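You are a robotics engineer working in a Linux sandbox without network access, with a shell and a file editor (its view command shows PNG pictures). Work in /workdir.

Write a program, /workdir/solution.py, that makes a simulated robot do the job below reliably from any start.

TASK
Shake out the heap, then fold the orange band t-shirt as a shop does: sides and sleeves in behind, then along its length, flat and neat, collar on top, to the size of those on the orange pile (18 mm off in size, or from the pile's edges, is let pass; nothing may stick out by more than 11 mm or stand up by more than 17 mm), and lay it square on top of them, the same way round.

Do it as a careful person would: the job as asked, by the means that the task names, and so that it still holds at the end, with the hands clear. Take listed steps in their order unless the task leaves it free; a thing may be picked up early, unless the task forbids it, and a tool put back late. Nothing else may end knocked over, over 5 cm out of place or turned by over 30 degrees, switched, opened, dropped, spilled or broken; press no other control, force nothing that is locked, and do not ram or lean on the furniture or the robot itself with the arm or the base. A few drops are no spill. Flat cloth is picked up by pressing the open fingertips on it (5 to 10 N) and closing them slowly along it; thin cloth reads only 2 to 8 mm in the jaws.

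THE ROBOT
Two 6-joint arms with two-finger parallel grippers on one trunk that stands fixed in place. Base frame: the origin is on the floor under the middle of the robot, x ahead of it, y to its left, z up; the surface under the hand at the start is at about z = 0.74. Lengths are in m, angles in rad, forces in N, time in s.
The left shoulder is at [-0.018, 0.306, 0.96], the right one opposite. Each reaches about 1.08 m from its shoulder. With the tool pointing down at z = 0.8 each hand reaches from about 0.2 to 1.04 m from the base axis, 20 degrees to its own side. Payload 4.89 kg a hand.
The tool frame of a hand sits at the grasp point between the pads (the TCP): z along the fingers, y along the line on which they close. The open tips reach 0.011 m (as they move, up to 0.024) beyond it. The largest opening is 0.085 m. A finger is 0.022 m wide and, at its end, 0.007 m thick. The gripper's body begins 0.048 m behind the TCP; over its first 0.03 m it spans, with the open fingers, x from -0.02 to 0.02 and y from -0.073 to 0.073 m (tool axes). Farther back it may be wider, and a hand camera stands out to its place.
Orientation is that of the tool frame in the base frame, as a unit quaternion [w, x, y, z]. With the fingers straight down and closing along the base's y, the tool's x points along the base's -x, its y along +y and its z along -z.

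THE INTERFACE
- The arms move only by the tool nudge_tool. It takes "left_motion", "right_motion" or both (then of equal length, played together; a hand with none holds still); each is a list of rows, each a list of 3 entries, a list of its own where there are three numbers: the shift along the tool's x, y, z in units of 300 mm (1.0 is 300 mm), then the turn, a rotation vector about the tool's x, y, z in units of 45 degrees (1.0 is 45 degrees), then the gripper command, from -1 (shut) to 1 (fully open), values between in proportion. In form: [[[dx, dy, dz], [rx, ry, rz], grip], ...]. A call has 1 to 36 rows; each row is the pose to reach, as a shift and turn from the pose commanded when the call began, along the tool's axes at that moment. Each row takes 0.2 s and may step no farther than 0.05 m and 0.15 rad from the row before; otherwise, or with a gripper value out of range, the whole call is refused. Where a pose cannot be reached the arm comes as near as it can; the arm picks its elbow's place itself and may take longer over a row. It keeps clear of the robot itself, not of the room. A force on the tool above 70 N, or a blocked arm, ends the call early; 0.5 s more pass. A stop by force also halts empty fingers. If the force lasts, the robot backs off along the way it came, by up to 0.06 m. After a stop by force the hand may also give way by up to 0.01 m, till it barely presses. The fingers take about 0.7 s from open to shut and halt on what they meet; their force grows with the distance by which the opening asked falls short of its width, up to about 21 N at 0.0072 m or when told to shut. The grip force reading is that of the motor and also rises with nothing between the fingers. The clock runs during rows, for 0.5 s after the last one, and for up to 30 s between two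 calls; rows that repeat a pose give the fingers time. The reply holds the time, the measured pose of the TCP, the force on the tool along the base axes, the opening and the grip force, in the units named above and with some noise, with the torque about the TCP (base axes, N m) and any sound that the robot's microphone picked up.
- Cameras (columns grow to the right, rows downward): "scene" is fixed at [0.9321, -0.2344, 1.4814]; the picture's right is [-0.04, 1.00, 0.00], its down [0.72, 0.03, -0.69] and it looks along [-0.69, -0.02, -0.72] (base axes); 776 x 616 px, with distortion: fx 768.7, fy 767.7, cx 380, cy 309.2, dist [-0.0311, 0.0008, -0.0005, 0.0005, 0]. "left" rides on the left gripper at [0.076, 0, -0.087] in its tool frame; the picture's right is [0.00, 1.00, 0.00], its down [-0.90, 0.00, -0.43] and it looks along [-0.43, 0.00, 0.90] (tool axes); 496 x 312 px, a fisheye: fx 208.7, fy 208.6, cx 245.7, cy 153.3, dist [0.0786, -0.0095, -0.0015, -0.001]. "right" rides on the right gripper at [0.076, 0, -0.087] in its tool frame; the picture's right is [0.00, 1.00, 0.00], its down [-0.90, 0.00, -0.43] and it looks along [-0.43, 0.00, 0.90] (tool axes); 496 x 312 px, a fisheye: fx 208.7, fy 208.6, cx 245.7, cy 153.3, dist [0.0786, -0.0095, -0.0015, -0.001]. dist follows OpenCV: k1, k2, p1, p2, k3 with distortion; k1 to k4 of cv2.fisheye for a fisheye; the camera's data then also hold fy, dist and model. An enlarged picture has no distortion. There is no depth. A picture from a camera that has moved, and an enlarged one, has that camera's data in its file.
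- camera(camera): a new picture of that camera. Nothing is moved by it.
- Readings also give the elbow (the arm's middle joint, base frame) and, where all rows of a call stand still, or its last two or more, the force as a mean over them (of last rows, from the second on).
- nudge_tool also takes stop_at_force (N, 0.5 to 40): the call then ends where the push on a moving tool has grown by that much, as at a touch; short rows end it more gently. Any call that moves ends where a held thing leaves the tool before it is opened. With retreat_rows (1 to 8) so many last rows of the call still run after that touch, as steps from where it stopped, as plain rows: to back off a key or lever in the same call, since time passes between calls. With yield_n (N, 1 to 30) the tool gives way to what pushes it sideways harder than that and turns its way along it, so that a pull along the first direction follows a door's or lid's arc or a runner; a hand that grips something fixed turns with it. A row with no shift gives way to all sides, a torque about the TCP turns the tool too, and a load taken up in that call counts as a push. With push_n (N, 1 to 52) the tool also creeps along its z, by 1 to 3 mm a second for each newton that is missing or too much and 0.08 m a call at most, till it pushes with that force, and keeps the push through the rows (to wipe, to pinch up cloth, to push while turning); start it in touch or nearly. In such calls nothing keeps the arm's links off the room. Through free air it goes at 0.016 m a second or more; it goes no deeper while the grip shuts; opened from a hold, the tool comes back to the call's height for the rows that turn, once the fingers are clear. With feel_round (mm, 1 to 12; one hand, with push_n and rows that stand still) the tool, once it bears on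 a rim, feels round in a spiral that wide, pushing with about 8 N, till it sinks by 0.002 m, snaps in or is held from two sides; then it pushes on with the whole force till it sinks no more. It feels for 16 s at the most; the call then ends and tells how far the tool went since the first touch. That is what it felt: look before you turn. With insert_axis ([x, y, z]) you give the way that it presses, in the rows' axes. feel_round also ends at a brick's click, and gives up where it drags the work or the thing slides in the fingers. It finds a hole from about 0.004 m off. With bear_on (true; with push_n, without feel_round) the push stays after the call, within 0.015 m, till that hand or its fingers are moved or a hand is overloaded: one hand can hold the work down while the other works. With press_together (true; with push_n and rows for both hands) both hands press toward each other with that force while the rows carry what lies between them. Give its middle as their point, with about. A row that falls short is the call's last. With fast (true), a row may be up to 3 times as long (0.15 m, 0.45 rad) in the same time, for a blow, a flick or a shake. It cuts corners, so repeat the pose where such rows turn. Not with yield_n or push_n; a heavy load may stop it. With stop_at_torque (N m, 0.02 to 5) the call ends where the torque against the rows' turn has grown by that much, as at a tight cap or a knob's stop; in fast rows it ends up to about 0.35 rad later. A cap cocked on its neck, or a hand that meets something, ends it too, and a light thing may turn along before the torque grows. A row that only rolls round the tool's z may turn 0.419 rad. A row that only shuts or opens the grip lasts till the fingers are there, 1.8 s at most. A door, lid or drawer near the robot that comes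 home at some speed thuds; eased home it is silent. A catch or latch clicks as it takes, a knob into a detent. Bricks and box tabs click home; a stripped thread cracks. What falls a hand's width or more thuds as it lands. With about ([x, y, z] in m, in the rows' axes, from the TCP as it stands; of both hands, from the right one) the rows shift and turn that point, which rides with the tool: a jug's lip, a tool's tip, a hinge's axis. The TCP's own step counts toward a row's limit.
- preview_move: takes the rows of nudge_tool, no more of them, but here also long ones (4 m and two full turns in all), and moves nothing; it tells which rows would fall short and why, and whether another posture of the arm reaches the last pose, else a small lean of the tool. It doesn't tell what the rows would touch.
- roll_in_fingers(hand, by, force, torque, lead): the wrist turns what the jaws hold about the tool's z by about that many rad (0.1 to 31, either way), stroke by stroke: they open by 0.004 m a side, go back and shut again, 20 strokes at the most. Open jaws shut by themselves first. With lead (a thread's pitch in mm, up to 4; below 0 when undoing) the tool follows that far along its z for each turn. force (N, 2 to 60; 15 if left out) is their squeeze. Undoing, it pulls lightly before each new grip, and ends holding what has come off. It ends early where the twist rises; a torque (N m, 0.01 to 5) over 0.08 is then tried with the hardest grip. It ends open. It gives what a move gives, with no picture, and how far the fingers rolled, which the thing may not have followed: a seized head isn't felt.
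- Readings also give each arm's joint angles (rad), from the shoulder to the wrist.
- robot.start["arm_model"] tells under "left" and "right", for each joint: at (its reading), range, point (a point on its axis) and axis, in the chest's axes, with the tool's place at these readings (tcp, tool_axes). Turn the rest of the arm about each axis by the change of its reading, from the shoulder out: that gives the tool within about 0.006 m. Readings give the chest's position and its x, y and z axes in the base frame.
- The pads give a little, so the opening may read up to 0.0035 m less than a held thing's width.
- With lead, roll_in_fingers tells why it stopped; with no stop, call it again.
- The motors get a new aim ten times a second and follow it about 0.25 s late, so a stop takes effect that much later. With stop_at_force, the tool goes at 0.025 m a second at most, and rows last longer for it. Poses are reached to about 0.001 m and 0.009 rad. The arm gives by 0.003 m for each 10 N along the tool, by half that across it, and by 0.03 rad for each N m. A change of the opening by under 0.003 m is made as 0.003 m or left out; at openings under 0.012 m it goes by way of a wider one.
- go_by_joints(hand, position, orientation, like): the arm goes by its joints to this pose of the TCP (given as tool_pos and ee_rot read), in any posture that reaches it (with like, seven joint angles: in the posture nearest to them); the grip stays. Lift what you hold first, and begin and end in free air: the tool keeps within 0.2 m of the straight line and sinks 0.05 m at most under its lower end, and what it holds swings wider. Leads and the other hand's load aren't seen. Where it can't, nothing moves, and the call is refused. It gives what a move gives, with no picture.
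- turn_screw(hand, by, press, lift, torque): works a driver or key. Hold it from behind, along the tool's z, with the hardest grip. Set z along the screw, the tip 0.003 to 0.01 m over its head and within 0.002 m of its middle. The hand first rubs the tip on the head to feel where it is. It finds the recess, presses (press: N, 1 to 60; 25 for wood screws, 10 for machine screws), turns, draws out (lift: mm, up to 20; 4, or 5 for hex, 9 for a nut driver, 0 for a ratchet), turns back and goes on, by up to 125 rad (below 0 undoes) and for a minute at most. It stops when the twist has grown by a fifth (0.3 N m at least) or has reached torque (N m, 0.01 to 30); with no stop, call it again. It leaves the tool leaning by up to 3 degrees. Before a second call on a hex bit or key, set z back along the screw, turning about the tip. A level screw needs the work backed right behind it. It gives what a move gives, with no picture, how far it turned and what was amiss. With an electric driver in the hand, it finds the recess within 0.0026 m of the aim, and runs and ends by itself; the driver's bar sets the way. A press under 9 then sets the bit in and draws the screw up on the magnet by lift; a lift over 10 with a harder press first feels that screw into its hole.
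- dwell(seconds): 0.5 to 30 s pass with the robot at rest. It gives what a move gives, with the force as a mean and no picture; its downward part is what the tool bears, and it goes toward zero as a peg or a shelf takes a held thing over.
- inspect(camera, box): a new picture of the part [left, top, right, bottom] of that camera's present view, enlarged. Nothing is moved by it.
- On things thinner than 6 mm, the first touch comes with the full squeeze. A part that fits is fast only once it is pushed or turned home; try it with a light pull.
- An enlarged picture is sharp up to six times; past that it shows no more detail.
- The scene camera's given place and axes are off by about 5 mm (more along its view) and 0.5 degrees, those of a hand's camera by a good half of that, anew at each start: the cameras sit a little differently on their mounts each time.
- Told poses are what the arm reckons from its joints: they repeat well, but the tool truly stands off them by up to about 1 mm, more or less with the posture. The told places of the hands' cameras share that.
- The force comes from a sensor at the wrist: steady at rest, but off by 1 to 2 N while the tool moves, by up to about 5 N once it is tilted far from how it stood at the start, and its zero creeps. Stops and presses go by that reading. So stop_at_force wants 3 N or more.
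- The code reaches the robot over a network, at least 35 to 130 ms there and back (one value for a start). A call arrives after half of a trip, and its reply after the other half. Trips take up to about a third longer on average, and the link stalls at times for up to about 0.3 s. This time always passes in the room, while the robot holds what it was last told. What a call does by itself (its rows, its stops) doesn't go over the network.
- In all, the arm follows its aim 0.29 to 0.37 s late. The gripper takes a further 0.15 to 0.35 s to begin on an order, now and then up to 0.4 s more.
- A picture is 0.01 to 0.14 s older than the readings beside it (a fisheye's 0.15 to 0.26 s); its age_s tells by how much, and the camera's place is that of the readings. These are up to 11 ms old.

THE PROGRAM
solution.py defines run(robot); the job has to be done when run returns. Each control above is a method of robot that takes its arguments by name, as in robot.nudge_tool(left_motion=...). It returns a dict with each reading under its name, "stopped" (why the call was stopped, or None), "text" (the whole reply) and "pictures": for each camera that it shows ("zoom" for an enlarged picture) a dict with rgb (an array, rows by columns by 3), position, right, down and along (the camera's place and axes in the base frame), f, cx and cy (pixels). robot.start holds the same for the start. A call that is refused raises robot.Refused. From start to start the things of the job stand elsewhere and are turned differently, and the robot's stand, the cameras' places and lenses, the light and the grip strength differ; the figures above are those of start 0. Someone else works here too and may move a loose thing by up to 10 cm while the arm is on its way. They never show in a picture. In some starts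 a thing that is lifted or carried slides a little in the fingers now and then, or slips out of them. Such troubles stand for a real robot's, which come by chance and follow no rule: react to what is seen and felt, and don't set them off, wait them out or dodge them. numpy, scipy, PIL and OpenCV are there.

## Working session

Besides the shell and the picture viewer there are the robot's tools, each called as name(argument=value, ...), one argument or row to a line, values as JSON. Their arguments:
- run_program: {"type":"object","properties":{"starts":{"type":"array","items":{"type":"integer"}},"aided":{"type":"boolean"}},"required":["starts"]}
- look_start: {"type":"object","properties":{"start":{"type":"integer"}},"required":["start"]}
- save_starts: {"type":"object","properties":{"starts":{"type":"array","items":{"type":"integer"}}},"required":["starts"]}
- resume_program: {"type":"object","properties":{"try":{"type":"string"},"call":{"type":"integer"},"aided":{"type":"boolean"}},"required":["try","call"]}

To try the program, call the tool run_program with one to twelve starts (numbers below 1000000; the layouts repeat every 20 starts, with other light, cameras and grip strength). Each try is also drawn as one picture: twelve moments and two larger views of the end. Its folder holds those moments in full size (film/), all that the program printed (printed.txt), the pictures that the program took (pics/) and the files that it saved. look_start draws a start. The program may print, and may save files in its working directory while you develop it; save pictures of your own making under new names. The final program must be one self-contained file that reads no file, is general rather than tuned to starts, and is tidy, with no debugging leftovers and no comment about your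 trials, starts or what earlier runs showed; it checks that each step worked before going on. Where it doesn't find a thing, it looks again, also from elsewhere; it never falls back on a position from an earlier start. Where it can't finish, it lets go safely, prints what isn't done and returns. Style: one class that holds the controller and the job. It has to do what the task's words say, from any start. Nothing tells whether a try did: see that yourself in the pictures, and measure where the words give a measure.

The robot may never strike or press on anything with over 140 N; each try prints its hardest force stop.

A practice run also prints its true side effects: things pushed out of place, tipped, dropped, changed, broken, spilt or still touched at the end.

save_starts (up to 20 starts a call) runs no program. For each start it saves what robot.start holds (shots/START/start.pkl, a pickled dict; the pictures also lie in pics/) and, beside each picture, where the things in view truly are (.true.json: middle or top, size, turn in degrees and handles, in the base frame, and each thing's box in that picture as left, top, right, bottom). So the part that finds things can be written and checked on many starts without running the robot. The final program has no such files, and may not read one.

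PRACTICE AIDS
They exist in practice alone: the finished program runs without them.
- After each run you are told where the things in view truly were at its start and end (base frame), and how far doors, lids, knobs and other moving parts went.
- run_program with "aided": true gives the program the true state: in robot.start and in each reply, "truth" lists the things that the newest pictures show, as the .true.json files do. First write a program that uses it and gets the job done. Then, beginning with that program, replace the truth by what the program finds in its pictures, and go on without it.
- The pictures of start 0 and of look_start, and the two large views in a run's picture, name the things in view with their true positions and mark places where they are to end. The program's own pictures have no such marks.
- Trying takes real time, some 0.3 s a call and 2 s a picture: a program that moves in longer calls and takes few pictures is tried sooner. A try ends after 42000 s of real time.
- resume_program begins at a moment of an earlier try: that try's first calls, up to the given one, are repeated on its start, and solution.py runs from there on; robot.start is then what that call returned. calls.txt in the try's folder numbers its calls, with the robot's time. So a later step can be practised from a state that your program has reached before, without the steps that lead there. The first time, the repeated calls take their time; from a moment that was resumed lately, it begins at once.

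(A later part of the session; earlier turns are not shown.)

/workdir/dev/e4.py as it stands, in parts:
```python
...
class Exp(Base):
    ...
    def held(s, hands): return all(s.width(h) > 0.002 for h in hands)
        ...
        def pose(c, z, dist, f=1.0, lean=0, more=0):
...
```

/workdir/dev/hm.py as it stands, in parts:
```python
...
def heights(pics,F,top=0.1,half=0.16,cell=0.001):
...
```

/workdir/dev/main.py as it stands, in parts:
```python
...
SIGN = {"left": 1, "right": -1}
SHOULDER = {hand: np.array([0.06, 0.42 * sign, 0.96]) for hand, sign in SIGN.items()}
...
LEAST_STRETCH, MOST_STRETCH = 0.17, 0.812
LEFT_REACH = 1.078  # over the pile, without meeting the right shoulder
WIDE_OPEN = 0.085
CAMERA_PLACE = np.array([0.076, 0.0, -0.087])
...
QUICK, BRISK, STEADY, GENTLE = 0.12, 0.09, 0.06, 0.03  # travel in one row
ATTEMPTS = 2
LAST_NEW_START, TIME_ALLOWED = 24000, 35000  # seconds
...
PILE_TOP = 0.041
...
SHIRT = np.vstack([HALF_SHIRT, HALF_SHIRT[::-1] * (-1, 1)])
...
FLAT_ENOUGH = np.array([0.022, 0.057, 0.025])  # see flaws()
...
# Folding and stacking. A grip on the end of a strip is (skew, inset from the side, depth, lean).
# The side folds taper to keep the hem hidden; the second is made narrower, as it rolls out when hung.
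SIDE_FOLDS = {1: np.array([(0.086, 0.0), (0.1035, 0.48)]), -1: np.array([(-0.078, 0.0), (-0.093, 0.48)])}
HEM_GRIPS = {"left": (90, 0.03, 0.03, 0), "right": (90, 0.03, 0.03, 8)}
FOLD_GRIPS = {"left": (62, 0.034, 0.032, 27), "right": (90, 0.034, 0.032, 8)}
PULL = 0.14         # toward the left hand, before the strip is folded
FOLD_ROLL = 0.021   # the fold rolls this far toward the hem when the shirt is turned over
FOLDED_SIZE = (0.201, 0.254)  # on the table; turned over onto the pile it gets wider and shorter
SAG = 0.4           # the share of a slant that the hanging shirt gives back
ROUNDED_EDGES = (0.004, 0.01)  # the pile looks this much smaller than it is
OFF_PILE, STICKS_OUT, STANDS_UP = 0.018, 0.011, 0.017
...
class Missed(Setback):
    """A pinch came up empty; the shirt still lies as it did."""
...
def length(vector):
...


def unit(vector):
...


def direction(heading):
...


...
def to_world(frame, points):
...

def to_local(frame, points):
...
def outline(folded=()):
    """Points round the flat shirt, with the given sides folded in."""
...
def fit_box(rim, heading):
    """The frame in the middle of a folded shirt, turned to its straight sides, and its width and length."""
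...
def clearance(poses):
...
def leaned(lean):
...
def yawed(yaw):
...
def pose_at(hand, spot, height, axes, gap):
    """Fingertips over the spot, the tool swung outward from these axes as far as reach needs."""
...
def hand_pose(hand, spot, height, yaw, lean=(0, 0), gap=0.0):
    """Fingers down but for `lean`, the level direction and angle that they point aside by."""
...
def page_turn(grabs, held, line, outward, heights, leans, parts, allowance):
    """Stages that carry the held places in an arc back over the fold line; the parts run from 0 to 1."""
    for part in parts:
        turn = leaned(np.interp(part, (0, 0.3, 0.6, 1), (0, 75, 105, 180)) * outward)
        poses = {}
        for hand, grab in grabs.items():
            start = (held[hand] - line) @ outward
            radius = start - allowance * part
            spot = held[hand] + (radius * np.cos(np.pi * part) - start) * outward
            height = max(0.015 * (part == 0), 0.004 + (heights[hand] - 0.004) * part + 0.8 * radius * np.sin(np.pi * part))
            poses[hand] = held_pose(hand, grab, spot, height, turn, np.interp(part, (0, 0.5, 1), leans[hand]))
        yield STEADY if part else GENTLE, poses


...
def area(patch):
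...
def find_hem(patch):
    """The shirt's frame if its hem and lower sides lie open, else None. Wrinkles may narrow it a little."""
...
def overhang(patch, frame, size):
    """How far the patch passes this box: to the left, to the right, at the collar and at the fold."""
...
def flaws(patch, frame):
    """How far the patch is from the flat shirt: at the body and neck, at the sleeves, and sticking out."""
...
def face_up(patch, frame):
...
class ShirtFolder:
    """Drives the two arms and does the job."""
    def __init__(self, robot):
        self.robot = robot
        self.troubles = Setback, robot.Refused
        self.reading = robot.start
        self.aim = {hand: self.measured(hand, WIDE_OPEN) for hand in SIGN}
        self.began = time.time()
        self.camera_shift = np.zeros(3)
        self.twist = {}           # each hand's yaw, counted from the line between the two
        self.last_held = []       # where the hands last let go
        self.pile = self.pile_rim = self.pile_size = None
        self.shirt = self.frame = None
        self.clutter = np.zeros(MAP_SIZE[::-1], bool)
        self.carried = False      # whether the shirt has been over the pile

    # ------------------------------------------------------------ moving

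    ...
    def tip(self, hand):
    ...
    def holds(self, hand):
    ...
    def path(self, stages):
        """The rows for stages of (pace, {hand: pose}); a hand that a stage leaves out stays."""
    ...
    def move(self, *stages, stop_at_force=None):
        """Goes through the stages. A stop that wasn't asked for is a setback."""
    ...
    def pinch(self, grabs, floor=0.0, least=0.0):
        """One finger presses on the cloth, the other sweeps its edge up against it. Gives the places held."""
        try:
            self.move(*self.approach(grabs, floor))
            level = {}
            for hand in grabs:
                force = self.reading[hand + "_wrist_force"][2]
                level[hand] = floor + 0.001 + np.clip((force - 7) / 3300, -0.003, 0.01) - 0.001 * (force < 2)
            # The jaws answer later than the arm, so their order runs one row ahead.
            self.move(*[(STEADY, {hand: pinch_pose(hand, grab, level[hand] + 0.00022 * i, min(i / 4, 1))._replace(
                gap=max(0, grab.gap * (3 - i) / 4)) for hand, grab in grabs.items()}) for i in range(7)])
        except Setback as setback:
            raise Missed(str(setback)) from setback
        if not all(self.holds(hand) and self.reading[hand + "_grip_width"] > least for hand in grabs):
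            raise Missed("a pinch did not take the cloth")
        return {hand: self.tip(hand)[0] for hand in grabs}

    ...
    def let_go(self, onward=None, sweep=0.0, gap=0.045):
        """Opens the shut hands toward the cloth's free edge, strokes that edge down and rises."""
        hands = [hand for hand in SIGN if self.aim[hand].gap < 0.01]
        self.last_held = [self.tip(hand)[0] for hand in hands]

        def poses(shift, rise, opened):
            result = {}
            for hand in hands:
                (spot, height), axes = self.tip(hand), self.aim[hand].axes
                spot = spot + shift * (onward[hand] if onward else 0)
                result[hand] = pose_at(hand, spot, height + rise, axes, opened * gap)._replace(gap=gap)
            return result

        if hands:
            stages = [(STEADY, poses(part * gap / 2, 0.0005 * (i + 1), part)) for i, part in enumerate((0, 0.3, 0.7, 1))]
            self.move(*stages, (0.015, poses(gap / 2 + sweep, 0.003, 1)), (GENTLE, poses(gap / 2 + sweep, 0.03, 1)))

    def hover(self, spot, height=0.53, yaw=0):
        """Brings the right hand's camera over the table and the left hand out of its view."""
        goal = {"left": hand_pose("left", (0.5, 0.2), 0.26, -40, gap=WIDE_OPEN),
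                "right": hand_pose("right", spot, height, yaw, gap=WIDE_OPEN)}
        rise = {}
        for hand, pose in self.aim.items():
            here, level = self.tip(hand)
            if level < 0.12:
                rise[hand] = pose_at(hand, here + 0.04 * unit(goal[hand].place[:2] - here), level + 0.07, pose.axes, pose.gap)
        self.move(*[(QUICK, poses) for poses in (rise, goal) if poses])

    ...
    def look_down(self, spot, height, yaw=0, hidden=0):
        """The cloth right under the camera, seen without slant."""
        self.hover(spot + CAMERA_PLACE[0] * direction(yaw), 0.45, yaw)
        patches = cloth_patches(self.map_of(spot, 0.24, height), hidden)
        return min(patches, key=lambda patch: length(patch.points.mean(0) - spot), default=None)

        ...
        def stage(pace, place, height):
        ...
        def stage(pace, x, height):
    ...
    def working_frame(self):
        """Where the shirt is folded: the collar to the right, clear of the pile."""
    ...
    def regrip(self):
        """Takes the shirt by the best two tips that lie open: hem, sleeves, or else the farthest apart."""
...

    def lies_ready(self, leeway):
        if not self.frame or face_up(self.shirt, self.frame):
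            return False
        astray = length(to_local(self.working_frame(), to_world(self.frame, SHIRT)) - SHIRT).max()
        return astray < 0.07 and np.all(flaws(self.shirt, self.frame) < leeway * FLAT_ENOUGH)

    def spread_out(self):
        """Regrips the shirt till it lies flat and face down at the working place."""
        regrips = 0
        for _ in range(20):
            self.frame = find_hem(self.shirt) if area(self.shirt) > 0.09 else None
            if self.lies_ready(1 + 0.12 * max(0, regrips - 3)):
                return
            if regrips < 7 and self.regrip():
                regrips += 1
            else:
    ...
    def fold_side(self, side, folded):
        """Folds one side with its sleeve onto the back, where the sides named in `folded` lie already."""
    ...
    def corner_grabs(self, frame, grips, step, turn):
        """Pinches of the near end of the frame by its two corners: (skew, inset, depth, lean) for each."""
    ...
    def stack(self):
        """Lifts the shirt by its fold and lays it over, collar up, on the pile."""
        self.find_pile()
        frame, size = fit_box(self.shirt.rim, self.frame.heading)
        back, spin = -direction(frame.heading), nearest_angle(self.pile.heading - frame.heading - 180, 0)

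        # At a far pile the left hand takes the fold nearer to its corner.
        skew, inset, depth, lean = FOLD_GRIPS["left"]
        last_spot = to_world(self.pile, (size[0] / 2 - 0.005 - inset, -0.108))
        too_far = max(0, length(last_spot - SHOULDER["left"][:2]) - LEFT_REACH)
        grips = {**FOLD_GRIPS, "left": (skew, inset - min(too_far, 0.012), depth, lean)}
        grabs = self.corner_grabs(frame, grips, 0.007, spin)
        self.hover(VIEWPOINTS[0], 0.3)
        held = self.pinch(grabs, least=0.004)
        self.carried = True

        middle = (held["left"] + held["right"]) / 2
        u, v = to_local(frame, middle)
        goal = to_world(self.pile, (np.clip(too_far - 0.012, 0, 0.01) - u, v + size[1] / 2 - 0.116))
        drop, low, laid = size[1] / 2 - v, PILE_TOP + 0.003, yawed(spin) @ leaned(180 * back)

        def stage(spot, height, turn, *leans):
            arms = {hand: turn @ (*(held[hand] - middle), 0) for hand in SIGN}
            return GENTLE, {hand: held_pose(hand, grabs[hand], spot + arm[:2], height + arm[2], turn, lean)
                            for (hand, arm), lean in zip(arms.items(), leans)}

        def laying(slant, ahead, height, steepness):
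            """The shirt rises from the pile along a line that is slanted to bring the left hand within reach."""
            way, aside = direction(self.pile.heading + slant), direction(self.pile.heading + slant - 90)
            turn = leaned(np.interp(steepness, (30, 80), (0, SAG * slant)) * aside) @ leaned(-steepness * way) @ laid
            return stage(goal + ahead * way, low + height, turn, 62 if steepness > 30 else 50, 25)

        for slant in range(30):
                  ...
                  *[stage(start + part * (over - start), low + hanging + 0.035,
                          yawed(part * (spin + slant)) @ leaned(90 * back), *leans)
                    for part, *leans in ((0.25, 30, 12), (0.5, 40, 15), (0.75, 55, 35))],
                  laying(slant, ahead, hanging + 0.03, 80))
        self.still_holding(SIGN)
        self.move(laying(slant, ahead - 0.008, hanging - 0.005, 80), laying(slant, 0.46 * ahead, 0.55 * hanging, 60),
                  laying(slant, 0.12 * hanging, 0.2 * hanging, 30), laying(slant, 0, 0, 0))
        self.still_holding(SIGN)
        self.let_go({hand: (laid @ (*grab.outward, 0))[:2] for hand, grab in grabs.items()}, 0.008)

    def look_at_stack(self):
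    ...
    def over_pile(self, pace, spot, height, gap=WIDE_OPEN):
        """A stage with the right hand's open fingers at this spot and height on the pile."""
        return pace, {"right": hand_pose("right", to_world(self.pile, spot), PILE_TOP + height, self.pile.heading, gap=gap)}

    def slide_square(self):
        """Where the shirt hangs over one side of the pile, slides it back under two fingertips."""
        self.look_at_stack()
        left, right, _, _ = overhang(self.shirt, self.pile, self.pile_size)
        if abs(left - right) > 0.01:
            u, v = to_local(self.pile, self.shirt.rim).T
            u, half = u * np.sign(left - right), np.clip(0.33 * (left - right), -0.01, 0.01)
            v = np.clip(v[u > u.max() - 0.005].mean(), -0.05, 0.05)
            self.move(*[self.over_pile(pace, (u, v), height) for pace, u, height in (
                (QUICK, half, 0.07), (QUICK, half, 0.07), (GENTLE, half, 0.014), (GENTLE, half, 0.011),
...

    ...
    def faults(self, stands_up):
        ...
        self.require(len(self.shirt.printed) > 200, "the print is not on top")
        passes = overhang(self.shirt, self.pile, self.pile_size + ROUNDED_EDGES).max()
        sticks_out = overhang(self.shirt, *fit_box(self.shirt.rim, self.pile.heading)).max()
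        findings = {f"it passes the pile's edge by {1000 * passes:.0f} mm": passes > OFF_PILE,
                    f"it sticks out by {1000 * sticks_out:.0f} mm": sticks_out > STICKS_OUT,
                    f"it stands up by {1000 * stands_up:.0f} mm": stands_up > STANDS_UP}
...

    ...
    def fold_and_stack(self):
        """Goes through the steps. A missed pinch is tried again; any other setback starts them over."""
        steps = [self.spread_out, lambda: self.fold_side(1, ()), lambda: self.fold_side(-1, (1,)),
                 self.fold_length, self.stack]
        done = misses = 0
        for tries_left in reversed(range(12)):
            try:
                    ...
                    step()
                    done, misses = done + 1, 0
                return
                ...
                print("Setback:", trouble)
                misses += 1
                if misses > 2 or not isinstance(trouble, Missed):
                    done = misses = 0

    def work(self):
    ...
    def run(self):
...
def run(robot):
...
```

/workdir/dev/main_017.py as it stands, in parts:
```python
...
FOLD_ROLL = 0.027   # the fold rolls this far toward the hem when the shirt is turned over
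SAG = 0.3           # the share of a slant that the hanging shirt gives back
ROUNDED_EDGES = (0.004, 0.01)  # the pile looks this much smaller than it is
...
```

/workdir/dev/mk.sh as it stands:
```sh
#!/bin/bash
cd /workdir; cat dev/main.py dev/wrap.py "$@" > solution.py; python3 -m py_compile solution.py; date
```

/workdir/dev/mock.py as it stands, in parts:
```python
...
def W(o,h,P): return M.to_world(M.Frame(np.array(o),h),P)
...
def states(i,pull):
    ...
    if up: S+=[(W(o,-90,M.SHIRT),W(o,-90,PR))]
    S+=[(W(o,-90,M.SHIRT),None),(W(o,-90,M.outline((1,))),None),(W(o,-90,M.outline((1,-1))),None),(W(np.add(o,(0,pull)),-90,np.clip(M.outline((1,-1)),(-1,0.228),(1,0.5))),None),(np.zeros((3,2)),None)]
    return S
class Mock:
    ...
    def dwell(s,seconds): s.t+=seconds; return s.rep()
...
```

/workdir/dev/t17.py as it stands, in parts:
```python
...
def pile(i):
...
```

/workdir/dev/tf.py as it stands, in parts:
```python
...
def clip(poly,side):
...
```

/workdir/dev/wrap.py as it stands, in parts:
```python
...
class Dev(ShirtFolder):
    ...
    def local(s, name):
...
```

View /workdir/dev/o.png

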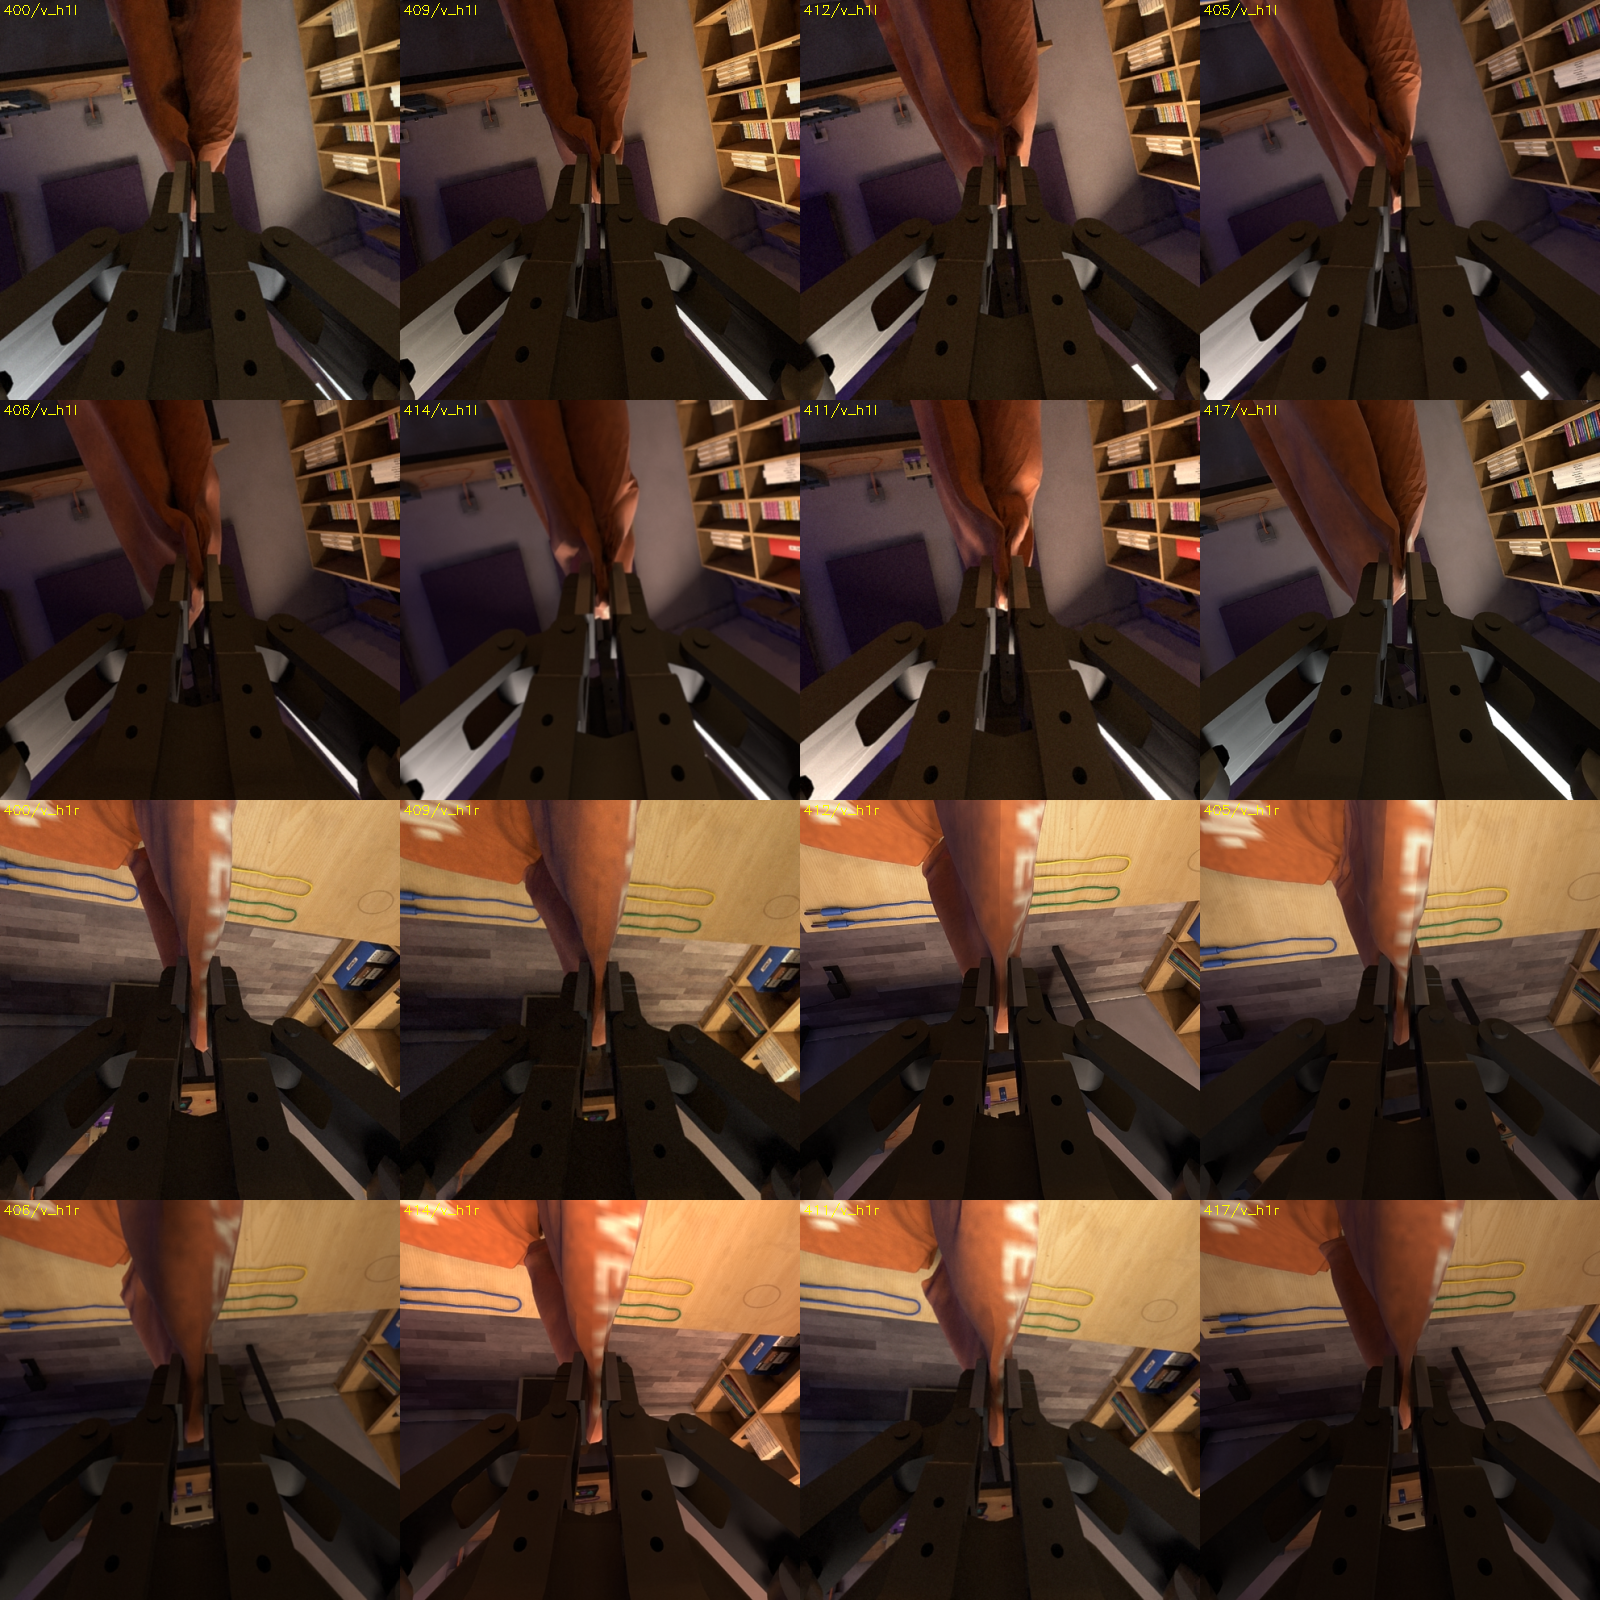

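```bash
cd /workdir; python3 - <<'EOF'
p='dev/main.py'; s=open(p).read()
def rep(a,b):
    global s
    assert s.count(a)==1,(s.count(a),a); s=s.replace(a,b)
rep("ATTEMPTS = 2","ATTEMPTS = 3")
rep("LEFT_REACH = 1.078  # over the pile, without meeting the right shoulder","LEFT_REACH = 1.083  # of the fingertips on the pile, without meeting the right shoulder")
rep("""# The side folds taper to keep the hem hidden; the second is made narrower, as it rolls out when hung.
SIDE_FOLDS = {1: np.array([(0.086, 0.0), (0.1035, 0.48)]), -1: np.array([(-0.078, 0.0), (-0.093, 0.48)])}""",
"""# The side folds taper to keep the hem hidden. The side that will hang lower goes under the other.
SIDE_FOLDS = {-1: np.array([(-0.085, 0.0), (-0.097, 0.48)]), 1: np.array([(0.08, 0.0), (0.0975, 0.48)])}""")
rep('"left": (62, 0.034, 0.032, 27)','"left": (62, 0.038, 0.035, 27)')
rep("FOLD_ROLL = 0.021 ","FOLD_ROLL = 0.017 ")
rep("FOLDED_SIZE = (0.201, 0.254)","FOLDED_SIZE = (0.199, 0.249)")
rep("SAG = 0.4 ","SAG = 0.3 ")
rep("""            height = max(0.015 * (part == 0), 0.004 + (heights[hand] - 0.004) * part + 0.8 * radius * np.sin(np.pi * part))
""","""            height = 0.004 + (heights[hand] - 0.004) * part + 0.8 * radius * np.sin(np.pi * part) if part else 0.015
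""")
rep("""    beyond = max(-cv2.pointPolygonTest(SHIRT.astype(np.float32), (u, v), True) for u, v in local[::3] if v > 0.33 or v < 0.15) \\
        if local[:, 1].max() > 0.35 else 1.0
""","""    beyond = max((-cv2.pointPolygonTest(SHIRT.astype(np.float32), (u, v), True)
                  for u, v in local[::3] if v > 0.33 or v < 0.15), default=1.0)
""")
rep("""        self.carried = False      # whether the shirt has been over the pile
""","""        self.carried = False      # whether the shirt has been over the pile
        self.misses = 0           # pinches that came up empty in the present step
""")
rep('''        """One finger presses on the cloth, the other sweeps its edge up against it. Gives the places held."""
        try:
''','''        """One finger presses on the cloth, the other sweeps its edge up against it. Gives the places held."""
        deeper = 0.005 * self.misses
        grabs = {hand: grab._replace(anchor=grab.anchor - deeper * grab.outward, gap=grab.gap + deeper)
                 for hand, grab in grabs.items()}
        try:
''')
rep('''        if not all(self.holds(hand) and self.reading[hand + "_grip_width"] > least for hand in grabs):
            raise Missed("a pinch did not take the cloth")
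''','''        for hand in grabs:
            width = self.reading[hand + "_grip_width"]
            if not self.holds(hand) or width <= least:
                raise Missed(f"the {hand} hand pinched only {1000 * width:.1f} mm of cloth")
''')
rep("hands = [hand for hand in SIGN if self.aim[hand].gap < 0.01]","hands = [hand for hand in onward or SIGN if self.aim[hand].gap < 0.01]")
rep("""            stages = [(STEADY, poses(part * gap / 2, 0.0005 * (i + 1), part)) for i, part in enumerate((0, 0.3, 0.7, 1))]
            self.move(*stages, (0.015, poses(gap / 2 + sweep, 0.003, 1)), (GENTLE, poses(gap / 2 + sweep, 0.03, 1)))
""","""            self.move(*[(STEADY, poses(part * gap / 2, 0.0005 * i, part)) for i, part in enumerate((0, 0.3, 0.7, 1), 1)],
                      (0.015, poses(gap / 2 + sweep, 0.003, 1)), (GENTLE, poses(gap / 2 + sweep, 0.03, 1)))
""".replace("for i, part in enumerate((0, 0.3, 0.7, 1), 1)],","\n                        for i, part in enumerate((0, 0.3, 0.7, 1), 1)],").replace("part)) \n","part))\n"))
rep("""                rise[hand] = pose_at(hand, here + 0.04 * unit(goal[hand].place[:2] - here), level + 0.07, pose.axes, pose.gap)
""","""                here = here + 0.04 * unit(goal[hand].place[:2] - here)
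                rise[hand] = pose_at(hand, here, level + 0.07, pose.axes, pose.gap)
""")
rep("""        self.hover(spot + CAMERA_PLACE[0] * direction(yaw), 0.45, yaw)
""","""        self.hover(spot + CAMERA_PLACE[0] * direction(yaw), 0.45, yaw)
        self.reading = self.robot.dwell(seconds=0.5)
""")
rep('''    def lies_ready(self, leeway):
        if not self.frame or face_up(self.shirt, self.frame):
            return False
        astray = length(to_local(self.working_frame(), to_world(self.frame, SHIRT)) - SHIRT).max()
        return astray < 0.07 and np.all(flaws(self.shirt, self.frame) < leeway * FLAT_ENOUGH)

    def spread_out(self):
        """Regrips the shirt till it lies flat and face down at the working place."""
        regrips = 0
        for _ in range(20):
            self.frame = find_hem(self.shirt) if area(self.shirt) > 0.09 else None
            if self.lies_ready(1 + 0.12 * max(0, regrips - 3)):
                return
            if regrips < 7 and self.regrip():
''','''    def lies_in_place(self):
        return bool(self.frame) and length(
            to_world(self.working_frame(), SHIRT) - to_world(self.frame, SHIRT)).max() < 0.07

    def lies_ready(self, leeway):
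        return (self.lies_in_place() and not face_up(self.shirt, self.frame)
                and np.all(flaws(self.shirt, self.frame) < leeway * FLAT_ENOUGH))

    def spread_out(self):
        """Regrips the shirt till it lies flat and face down at the working place."""
        regrips = twisted = 0
        for _ in range(20):
            self.frame = find_hem(self.shirt) if area(self.shirt) > 0.09 else None
            if self.lies_ready(1 + 0.12 * max(0, regrips - 3)):
                return
            # Held beside its side seams, the shirt stays narrow however often it is laid by the hem.
            twisted = twisted + 1 if self.lies_in_place() and area(self.shirt) < 0.142 else 0
            if regrips < 7 and twisted < 2 and self.regrip():
''')
rep('''
        # At a far pile the left hand takes the fold nearer to its corner.
        skew, inset, depth, lean = FOLD_GRIPS["left"]
        last_spot = to_world(self.pile, (size[0] / 2 - 0.005 - inset, -0.108))
        too_far = max(0, length(last_spot - SHOULDER["left"][:2]) - LEFT_REACH)
        grips = {**FOLD_GRIPS, "left": (skew, inset - min(too_far, 0.012), depth, lean)}
        grabs = self.corner_grabs(frame, grips, 0.007, spin)
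''','''        grabs = self.corner_grabs(frame, FOLD_GRIPS, 0.007, spin)
''')
rep('''        goal = to_world(self.pile, (np.clip(too_far - 0.012, 0, 0.01) - u, v + size[1] / 2 - 0.116))
        drop, low, laid = size[1] / 2 - v, PILE_TOP + 0.003, yawed(spin) @ leaned(180 * back)
''','''        goal = to_world(self.pile, (-u, v + size[1] / 2 - 0.118))
        drop, low, laid = size[1] / 2 - v, PILE_TOP + 0.0045, yawed(spin) @ leaned(180 * back)
        last_spot = goal + (laid @ (*(held["left"] - middle), 0))[:2]
        short = max(0, length(last_spot - SHOULDER["left"][:2]) - LEFT_REACH) * direction(self.pile.heading + 90)
''')
rep('''            return stage(goal + ahead * way, low + height, turn, 62 if steepness > 30 else 50, 25)
''','''            spot = goal + ahead * way + np.interp(steepness, (0, 80), (1, 0)) * short
            return stage(spot, low + height, turn, 62 if steepness > 30 else 50, 25)
''')
rep('''        self.let_go({hand: (laid @ (*grab.outward, 0))[:2] for hand, grab in grabs.items()}, 0.008)
''','''
        # Where the left hand had to stop short, the right one draws the fold the rest of the way.
        onward = {hand: (laid @ (*grab.outward, 0))[:2] for hand, grab in grabs.items()}
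        if length(short) > 0.004:
            self.let_go({"left": onward.pop("left")}, 0.008)
            self.move((0.008, {"right": stage(goal, low + 0.001, laid, 50, 25)[1]["right"]}))
        self.let_go(onward, 0.008)
''')
rep('''        return pace, {"right": hand_pose("right", to_world(self.pile, spot), PILE_TOP + height, self.pile.heading, gap=gap)}
''','''        pose = hand_pose("right", to_world(self.pile, spot), PILE_TOP + height, self.pile.heading, gap=gap)
        return pace, {"right": pose}
''')
rep('''        self.look_at_stack()
        left, right, _, _ = overhang(self.shirt, self.pile, self.pile_size)
        if abs(left - right) > 0.01:
''','''        for allowed in (0.01, 0.016, 0.016):
            self.look_at_stack()
            left, right, _, _ = overhang(self.shirt, self.pile, self.pile_size)
            if abs(left - right) < allowed:
                return
''')
rep('''        passes = overhang(self.shirt, self.pile, self.pile_size + ROUNDED_EDGES).max()
        sticks_out = overhang(self.shirt, *fit_box(self.shirt.rim, self.pile.heading)).max()
        findings = {f"it passes the pile's edge by {1000 * passes:.0f} mm": passes > OFF_PILE,
''','''        frame, size = fit_box(self.shirt.rim, self.pile.heading)
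        larger = np.max(size - self.pile_size - ROUNDED_EDGES)
        passes = overhang(self.shirt, self.pile, self.pile_size + ROUNDED_EDGES).max()
        sticks_out = overhang(self.shirt, frame, size).max()
        findings = {f"it is larger by {1000 * larger:.0f} mm": larger > OFF_PILE,
                    f"it passes the pile's edge by {1000 * passes:.0f} mm": passes > OFF_PILE,
''')
rep("lambda: self.fold_side(1, ()), lambda: self.fold_side(-1, (1,)),","lambda: self.fold_side(-1, ()), lambda: self.fold_side(1, (-1,)),")
rep("        done = misses = 0\n        for tries_left","        done = self.misses = 0\n        for tries_left")
rep("done, misses = done + 1, 0","done, self.misses = done + 1, 0")
rep('''                misses += 1
                if misses > 2 or not isinstance(trouble, Missed):
                    done = misses = 0
''','''                self.misses += 1
                if self.misses > 2 or not isinstance(trouble, Missed):
                    done = self.misses = 0
''')
open(p,'w').write(s)
EOF
awk 'length>120{print FILENAME": "FNR}' dev/main.py; sed -i 's/M.outline((1,)))/M.outline((-1,)))/' dev/mock.py
cat > dev/t32.py <<'EOF'
import sys,numpy as np,inspect,re,importlib; sys.path.insert(0,'/workdir/dev')
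import mock
M=importlib.import_module(sys.argv[1])
def one(i):
    M.relief=lambda pics,inside:(0.064,np.linspace(0,0.008,inside.sum()).astype('f4'))
    r=mock.Mock(i%20,M.PULL); f=M.ShirtFolder(r); sh=f.still_holding; seen=[]; texts=[]; rep=r.rep
    if sys.argv[1]!='main': r.S[-4]=(mock.W((0.68,-0.02),-90,M.outline((1,))),None)
    def rp(text=''):
        if text and 'preview' not in sys._getframe(1).f_code.co_name: texts.append(text[:90])
        return rep(text)
    r.rep=rp
    def s(h):
        L=sys._getframe(1).f_locals
        if 'slant' in L: seen.append((i,np.round(f.pile.origin,2),round(f.pile.heading),'slant',L['slant'],'short',round(float(M.length(L['short'])) if 'short' in L else L['too_far'],3),'ahead',round(L['ahead'],3),'hanging',round(L['hanging'],3),'drop',round(L['drop'],3),'reach',round(M.length(f.tip('left')[0]-M.SHOULDER['left'][:2]),4),'clear',round(M.clearance(f.aim),4),'lean',round(np.degrees(np.arccos(-f.aim['left'].axes[2,2])))))
        sh(h)
    f.still_holding=s
    import io,contextlib
    o=io.StringIO()
    with contextlib.redirect_stdout(o): f.run()
    print(*seen[-1],texts,o.getvalue().count('Setback'),o.getvalue().split('\n')[-2],flush=True)
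import multiprocessing as mp
with mp.Pool(2) as p: p.map(one,list(map(int,sys.argv[2:])),1)
EOF
python3 dev/t32.py main_018 0 3 13 9; python3 dev/t32.py main $(seq 0 19) | sort -n
```

```text
0 [ 0.42 -0.71] 0 slant 15 short 0.021 ahead 0.214 hanging 0.235 drop 0.218 reach 1.0815 clear 0.0012 lean 56 [] 0 Done.
3 [ 0.45 -0.65] 17 slant 0 short 0.003 ahead 0.206 hanging 0.218 drop 0.218 reach 1.0752 clear 0.0095 lean 58 [] 0 Done.
13 [ 0.49 -0.63] 22 slant 0 short 0.001 ahead 0.206 hanging 0.218 drop 0.218 reach 1.0742 clear 0.005 lean 59 [] 0 Done.
9 [ 0.43 -0.68] -6 slant 19 short 0 ahead 0.214 hanging 0.238 drop 0.218 reach 1.0737 clear 0.0003 lean 55 [] 0 Done.
0 [ 0.42 -0.71] 0 slant 21 short 0.023 ahead 0.212 hanging 0.237 drop 0.216 reach 1.0837 clear 0.002 lean 58 [] 0 Done.
1 [ 0.45 -0.67] 7 slant 9 short 0.0 ahead 0.211 hanging 0.229 drop 0.216 reach 1.081 clear 0.0039 lean 56 [] 0 Done.
2 [ 0.44 -0.62] 0 slant 1 short 0.0 ahead 0.205 hanging 0.218 drop 0.216 reach 1.0301 clear 0.0092 lean 55 [] 0 Done.
3 [ 0.45 -0.65] 17 slant 0 short 0.0 ahead 0.204 hanging 0.216 drop 0.216 reach 1.0822 clear 0.009 lean 60 [] 0 Done.
4 [ 0.48 -0.65] 11 slant 6 short 0.0 ahead 0.209 hanging 0.225 drop 0.216 reach 1.0802 clear 0.0038 lean 57 [] 0 Done.
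5 [ 0.48 -0.61] -12 slant 14 short 0.0 ahead 0.213 hanging 0.233 drop 0.216 reach 1.0223 clear 0.0136 lean 55 [] 0 Done.
6 [ 0.48 -0.62] -20 slant 22 short 0.0 ahead 0.212 hanging 0.237 drop 0.216 reach 1.0247 clear 0.0437 lean 55 [] 0 Done.
7 [ 0.44 -0.64] 4 slant 2 short 0.0 ahead 0.206 hanging 0.219 drop 0.216 reach 1.0501 clear 0.0029 lean 55 [] 0 Done.
8 [ 0.45 -0.63] -16 slant 17 short 0.0 ahead 0.213 hanging 0.235 drop 0.216 reach 1.0257 clear 0.011 lean 55 [] 0 Done.
9 [ 0.43 -0.68] -6 slant 20 short 0.0 ahead 0.212 hanging 0.236 drop 0.216 reach 1.0778 clear 0.0091 lean 55 [] 0 Done.
10 [ 0.46 -0.65] -5 slant 14 short 0.0 ahead 0.213 hanging 0.233 drop 0.216 reach 1.0516 clear 0.0049 lean 55 [] 0 Done.
11 [ 0.45 -0.68] 0 slant 17 short 0.002 ahead 0.213 hanging 0.235 drop 0.216 reach 1.0831 clear 0.0017 lean 55 [] 0 Done.
12 [ 0.43 -0.64] -14 slant 15 short 0.0 ahead 0.213 hanging 0.234 drop 0.216 reach 1.0293 clear 0.0104 lean 55 [] 0 Done.
13 [ 0.49 -0.63] 22 slant 0 short 0.0 ahead 0.204 hanging 0.216 drop 0.216 reach 1.0795 clear 0.0039 lean 60 [] 0 Done.
14 [ 0.46 -0.66] -7 slant 20 short 0.0 ahead 0.212 hanging 0.236 drop 0.216 reach 1.0666 clear 0.0056 lean 55 [] 0 Done.
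15 [ 0.49 -0.64] 15 slant 1 short 0.0 ahead 0.205 hanging 0.218 drop 0.216 reach 1.0739 clear 0.0075 lean 57 [] 0 Done.
16 [ 0.45 -0.63] -5 slant 9 short 0.0 ahead 0.211 hanging 0.229 drop 0.216 reach 1.0376 clear 0.0021 lean 55 [] 0 Done.
17 [ 0.44 -0.64] -16 slant 18 short 0.0 ahead 0.213 hanging 0.236 drop 0.216 reach 1.0302 clear 0.0029 lean 55 [] 0 Done.
18 [ 0.5  -0.63] 19 slant 0 short 0.0 ahead 0.204 hanging 0.216 drop 0.216 reach 1.0742 clear 0.0016 lean 58 [] 0 Done.
19 [ 0.48 -0.64] 19 slant 0 short 0.0 ahead 0.204 hanging 0.216 drop 0.216 reach 1.0773 clear 0.0013 lean 59 [] 0 Done.
```

```bash
cd /workdir; sed -i 's/^LEFT_REACH = 1.083 /LEFT_REACH = 1.08 /; s/larger = np.max(size - self.pile_size - ROUNDED_EDGES)/larger = np.max(size - self.pile_size - ROUNDED_EDGES, initial=0)/' dev/main.py; cat dev/t28.py; (python3 dev/t30.py 0 3 11 1 20 26; python3 dev/t28.py 0 6) 2>&1 | cut -c1-250; python3 -m pyflakes dev/main.py 2>&1 | head; diff dev/main_018.py dev/main.py | grep -c '^>'
```

```text
# slip injection: from every holding state of a mock run, drop one hand and check put_down
import sys,copy,numpy as np; sys.path.insert(0,'/workdir/dev')
import mock, main as M
from collections import Counter
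def one(i):
    r=mock.Mock(i,M.PULL); f=M.ShirtFolder(r); f.run(); out=[]
    for who,both in r.rec:
        if not any(w in who for w in ('hang','lay_','fold','stack','take_two','regrip','spread')) or 'pinch' in who or 'hover' in who or 'let_go' in who: continue
        for b in both[1::3]+both[-1:]:
            if not all(b[h][2]<-0.9 for h in M.SIGN): continue
            for lost in M.SIGN:
                q=mock.Mock.__new__(mock.Mock); q.__dict__.update(r.__dict__); q.st=dict(b); q.rec=[]; texts=[]
                rep=q.rep
                def rp(text='',lost=lost,q=q,rep=rep,texts=texts):
                    x=rep(text)
                    if q.st[lost][2]<-0.9: x[lost+'_grip_width']=0.0
                    if text: texts.append(text)
                    return x
                q.rep=rp; g=M.ShirtFolder(q); g.reading=q.rep(); g.aim={h:g.measured(h,0.0) for h in M.SIGN}
                g.put_down(); g.hover(M.VIEWPOINTS[0])
                out.append((who.split('<')[0],lost,bool(texts)))
                if texts: print(i,who,'lost',lost,np.round(b['left'][0],2),np.round(b['right'][0],2),[t[:75].replace('would fall short','') for t in texts][:2],flush=True)
    print(i,sorted(Counter(out).items()))
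import multiprocessing as mp
with mp.Pool(2) as p: p.map(one,list(map(int,sys.argv[1:])),1)
The shirt is on the pile: it is larger by 0 mm, it passes the pile's edge by -6 mm, it sticks out by 1 mm, it stands up by 8 mm
Done.
3 189 []
The shirt is on the pile: it is larger by 0 mm, it passes the pile's edge by -6 mm, it sticks out by 0 mm, it stands up by 8 mm
Done.
0 174 []
The shirt is on the pile: it is larger by 0 mm, it passes the pile's edge by -6 mm, it sticks out by 0 mm, it stands up by 8 mm
Done.
11 192 []
The shirt is on the pile: it is larger by 0 mm, it passes the pile's edge by -5 mm, it sticks out by 1 mm, it stands up by 8 mm
Done.
1 189 []
The shirt is on the pile: it is larger by 0 mm, it passes the pile's edge by -6 mm, it sticks out by 0 mm, it stands up by 20 mm
Folding again: it stands up by 20 mm
taken off
The shirt is on the pile: it is larger by 0 mm, it passes the pile's edge by -6 mm, it sticks out by 0 mm, it stands up by 20 mm
Folding again: it stands up by 20 mm
taken off
The shirt is on the pile: it is larger by 0 mm, it passes the pile's edge by -6 mm, it sticks out by 0 mm, it stands up by 20 mm
Not done, the shirt is not neatly on the pile: it stands up by 20 mm
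20 514 []
The shirt is on the pile: it is larger by 0 mm, it passes the pile's edge by -5 mm, it sticks out by 1 mm, it stands up by 20 mm
Folding again: it stands up by 20 mm
taken off
The shirt is on the pile: it is larger by 0 mm, it passes the pile's edge by -5 mm, it sticks out by 1 mm, it stands up by 20 mm
Folding again: it stands up by 20 mm
taken off
The shirt is on the pile: it is larger by 0 mm, it passes the pile's edge by -5 mm, it sticks out by 1 mm, it stands up by 20 mm
Not done, the shirt is not neatly on the pile: it stands up by 20 mm
26 545 []
Folding again: the pile has not grown
Setback: the shirt was not found
Setback: the shirt was not found
Setback: the shirt was not found
Setback: the shirt was not found
Setback: the shirt was not found
Setback: the shirt was not found
Setback: the shirt was not found
Setback: the shirt was not found
Setback: the shirt was not found
Setback: the shirt was not found
Setback: the shirt was not found
Not done, the shirt is not neatly on the pile: the shirt was not found
0 fold_and_stack<work lost right [ 0.38 -0.6   0.87] [ 0.38 -0.73  0.91] [': clearance -0.012 row 2']
Folding again: the pile has not grown
Setback: the shirt was not found
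Setback: the shirt was not found
Setback: the shirt was not found
Setback: the shirt was not found
Setback: the shirt was not found
Setback: the shirt was not found
Setback: the shirt was not found
Setback: the shirt was not found
Setback: the shirt was not found
Setback: the shirt was not found
Setback: the shirt was not found
Not done, the shirt is not neatly on the pile: the shirt was not found
6 [(('', 'left', False), 10), (('', 'right', False), 10), (('fold_and_stack', 'left', False), 25), (('fold_and_stack', 'right', False), 25), (('fold_length', 'left', False), 2), (('fold_length', 'right', False), 2), (('fold_side', 'left', False), 4),
0 [(('', 'left', False), 10), (('', 'right', False), 10), (('fold_and_stack', 'left', False), 25), (('fold_and_stack', 'right', False), 24), (('fold_and_stack', 'right', True), 1), (('fold_length', 'left', False), 2), (('fold_length', 'right', False)
python3.13: No module named pyflakes
68
```

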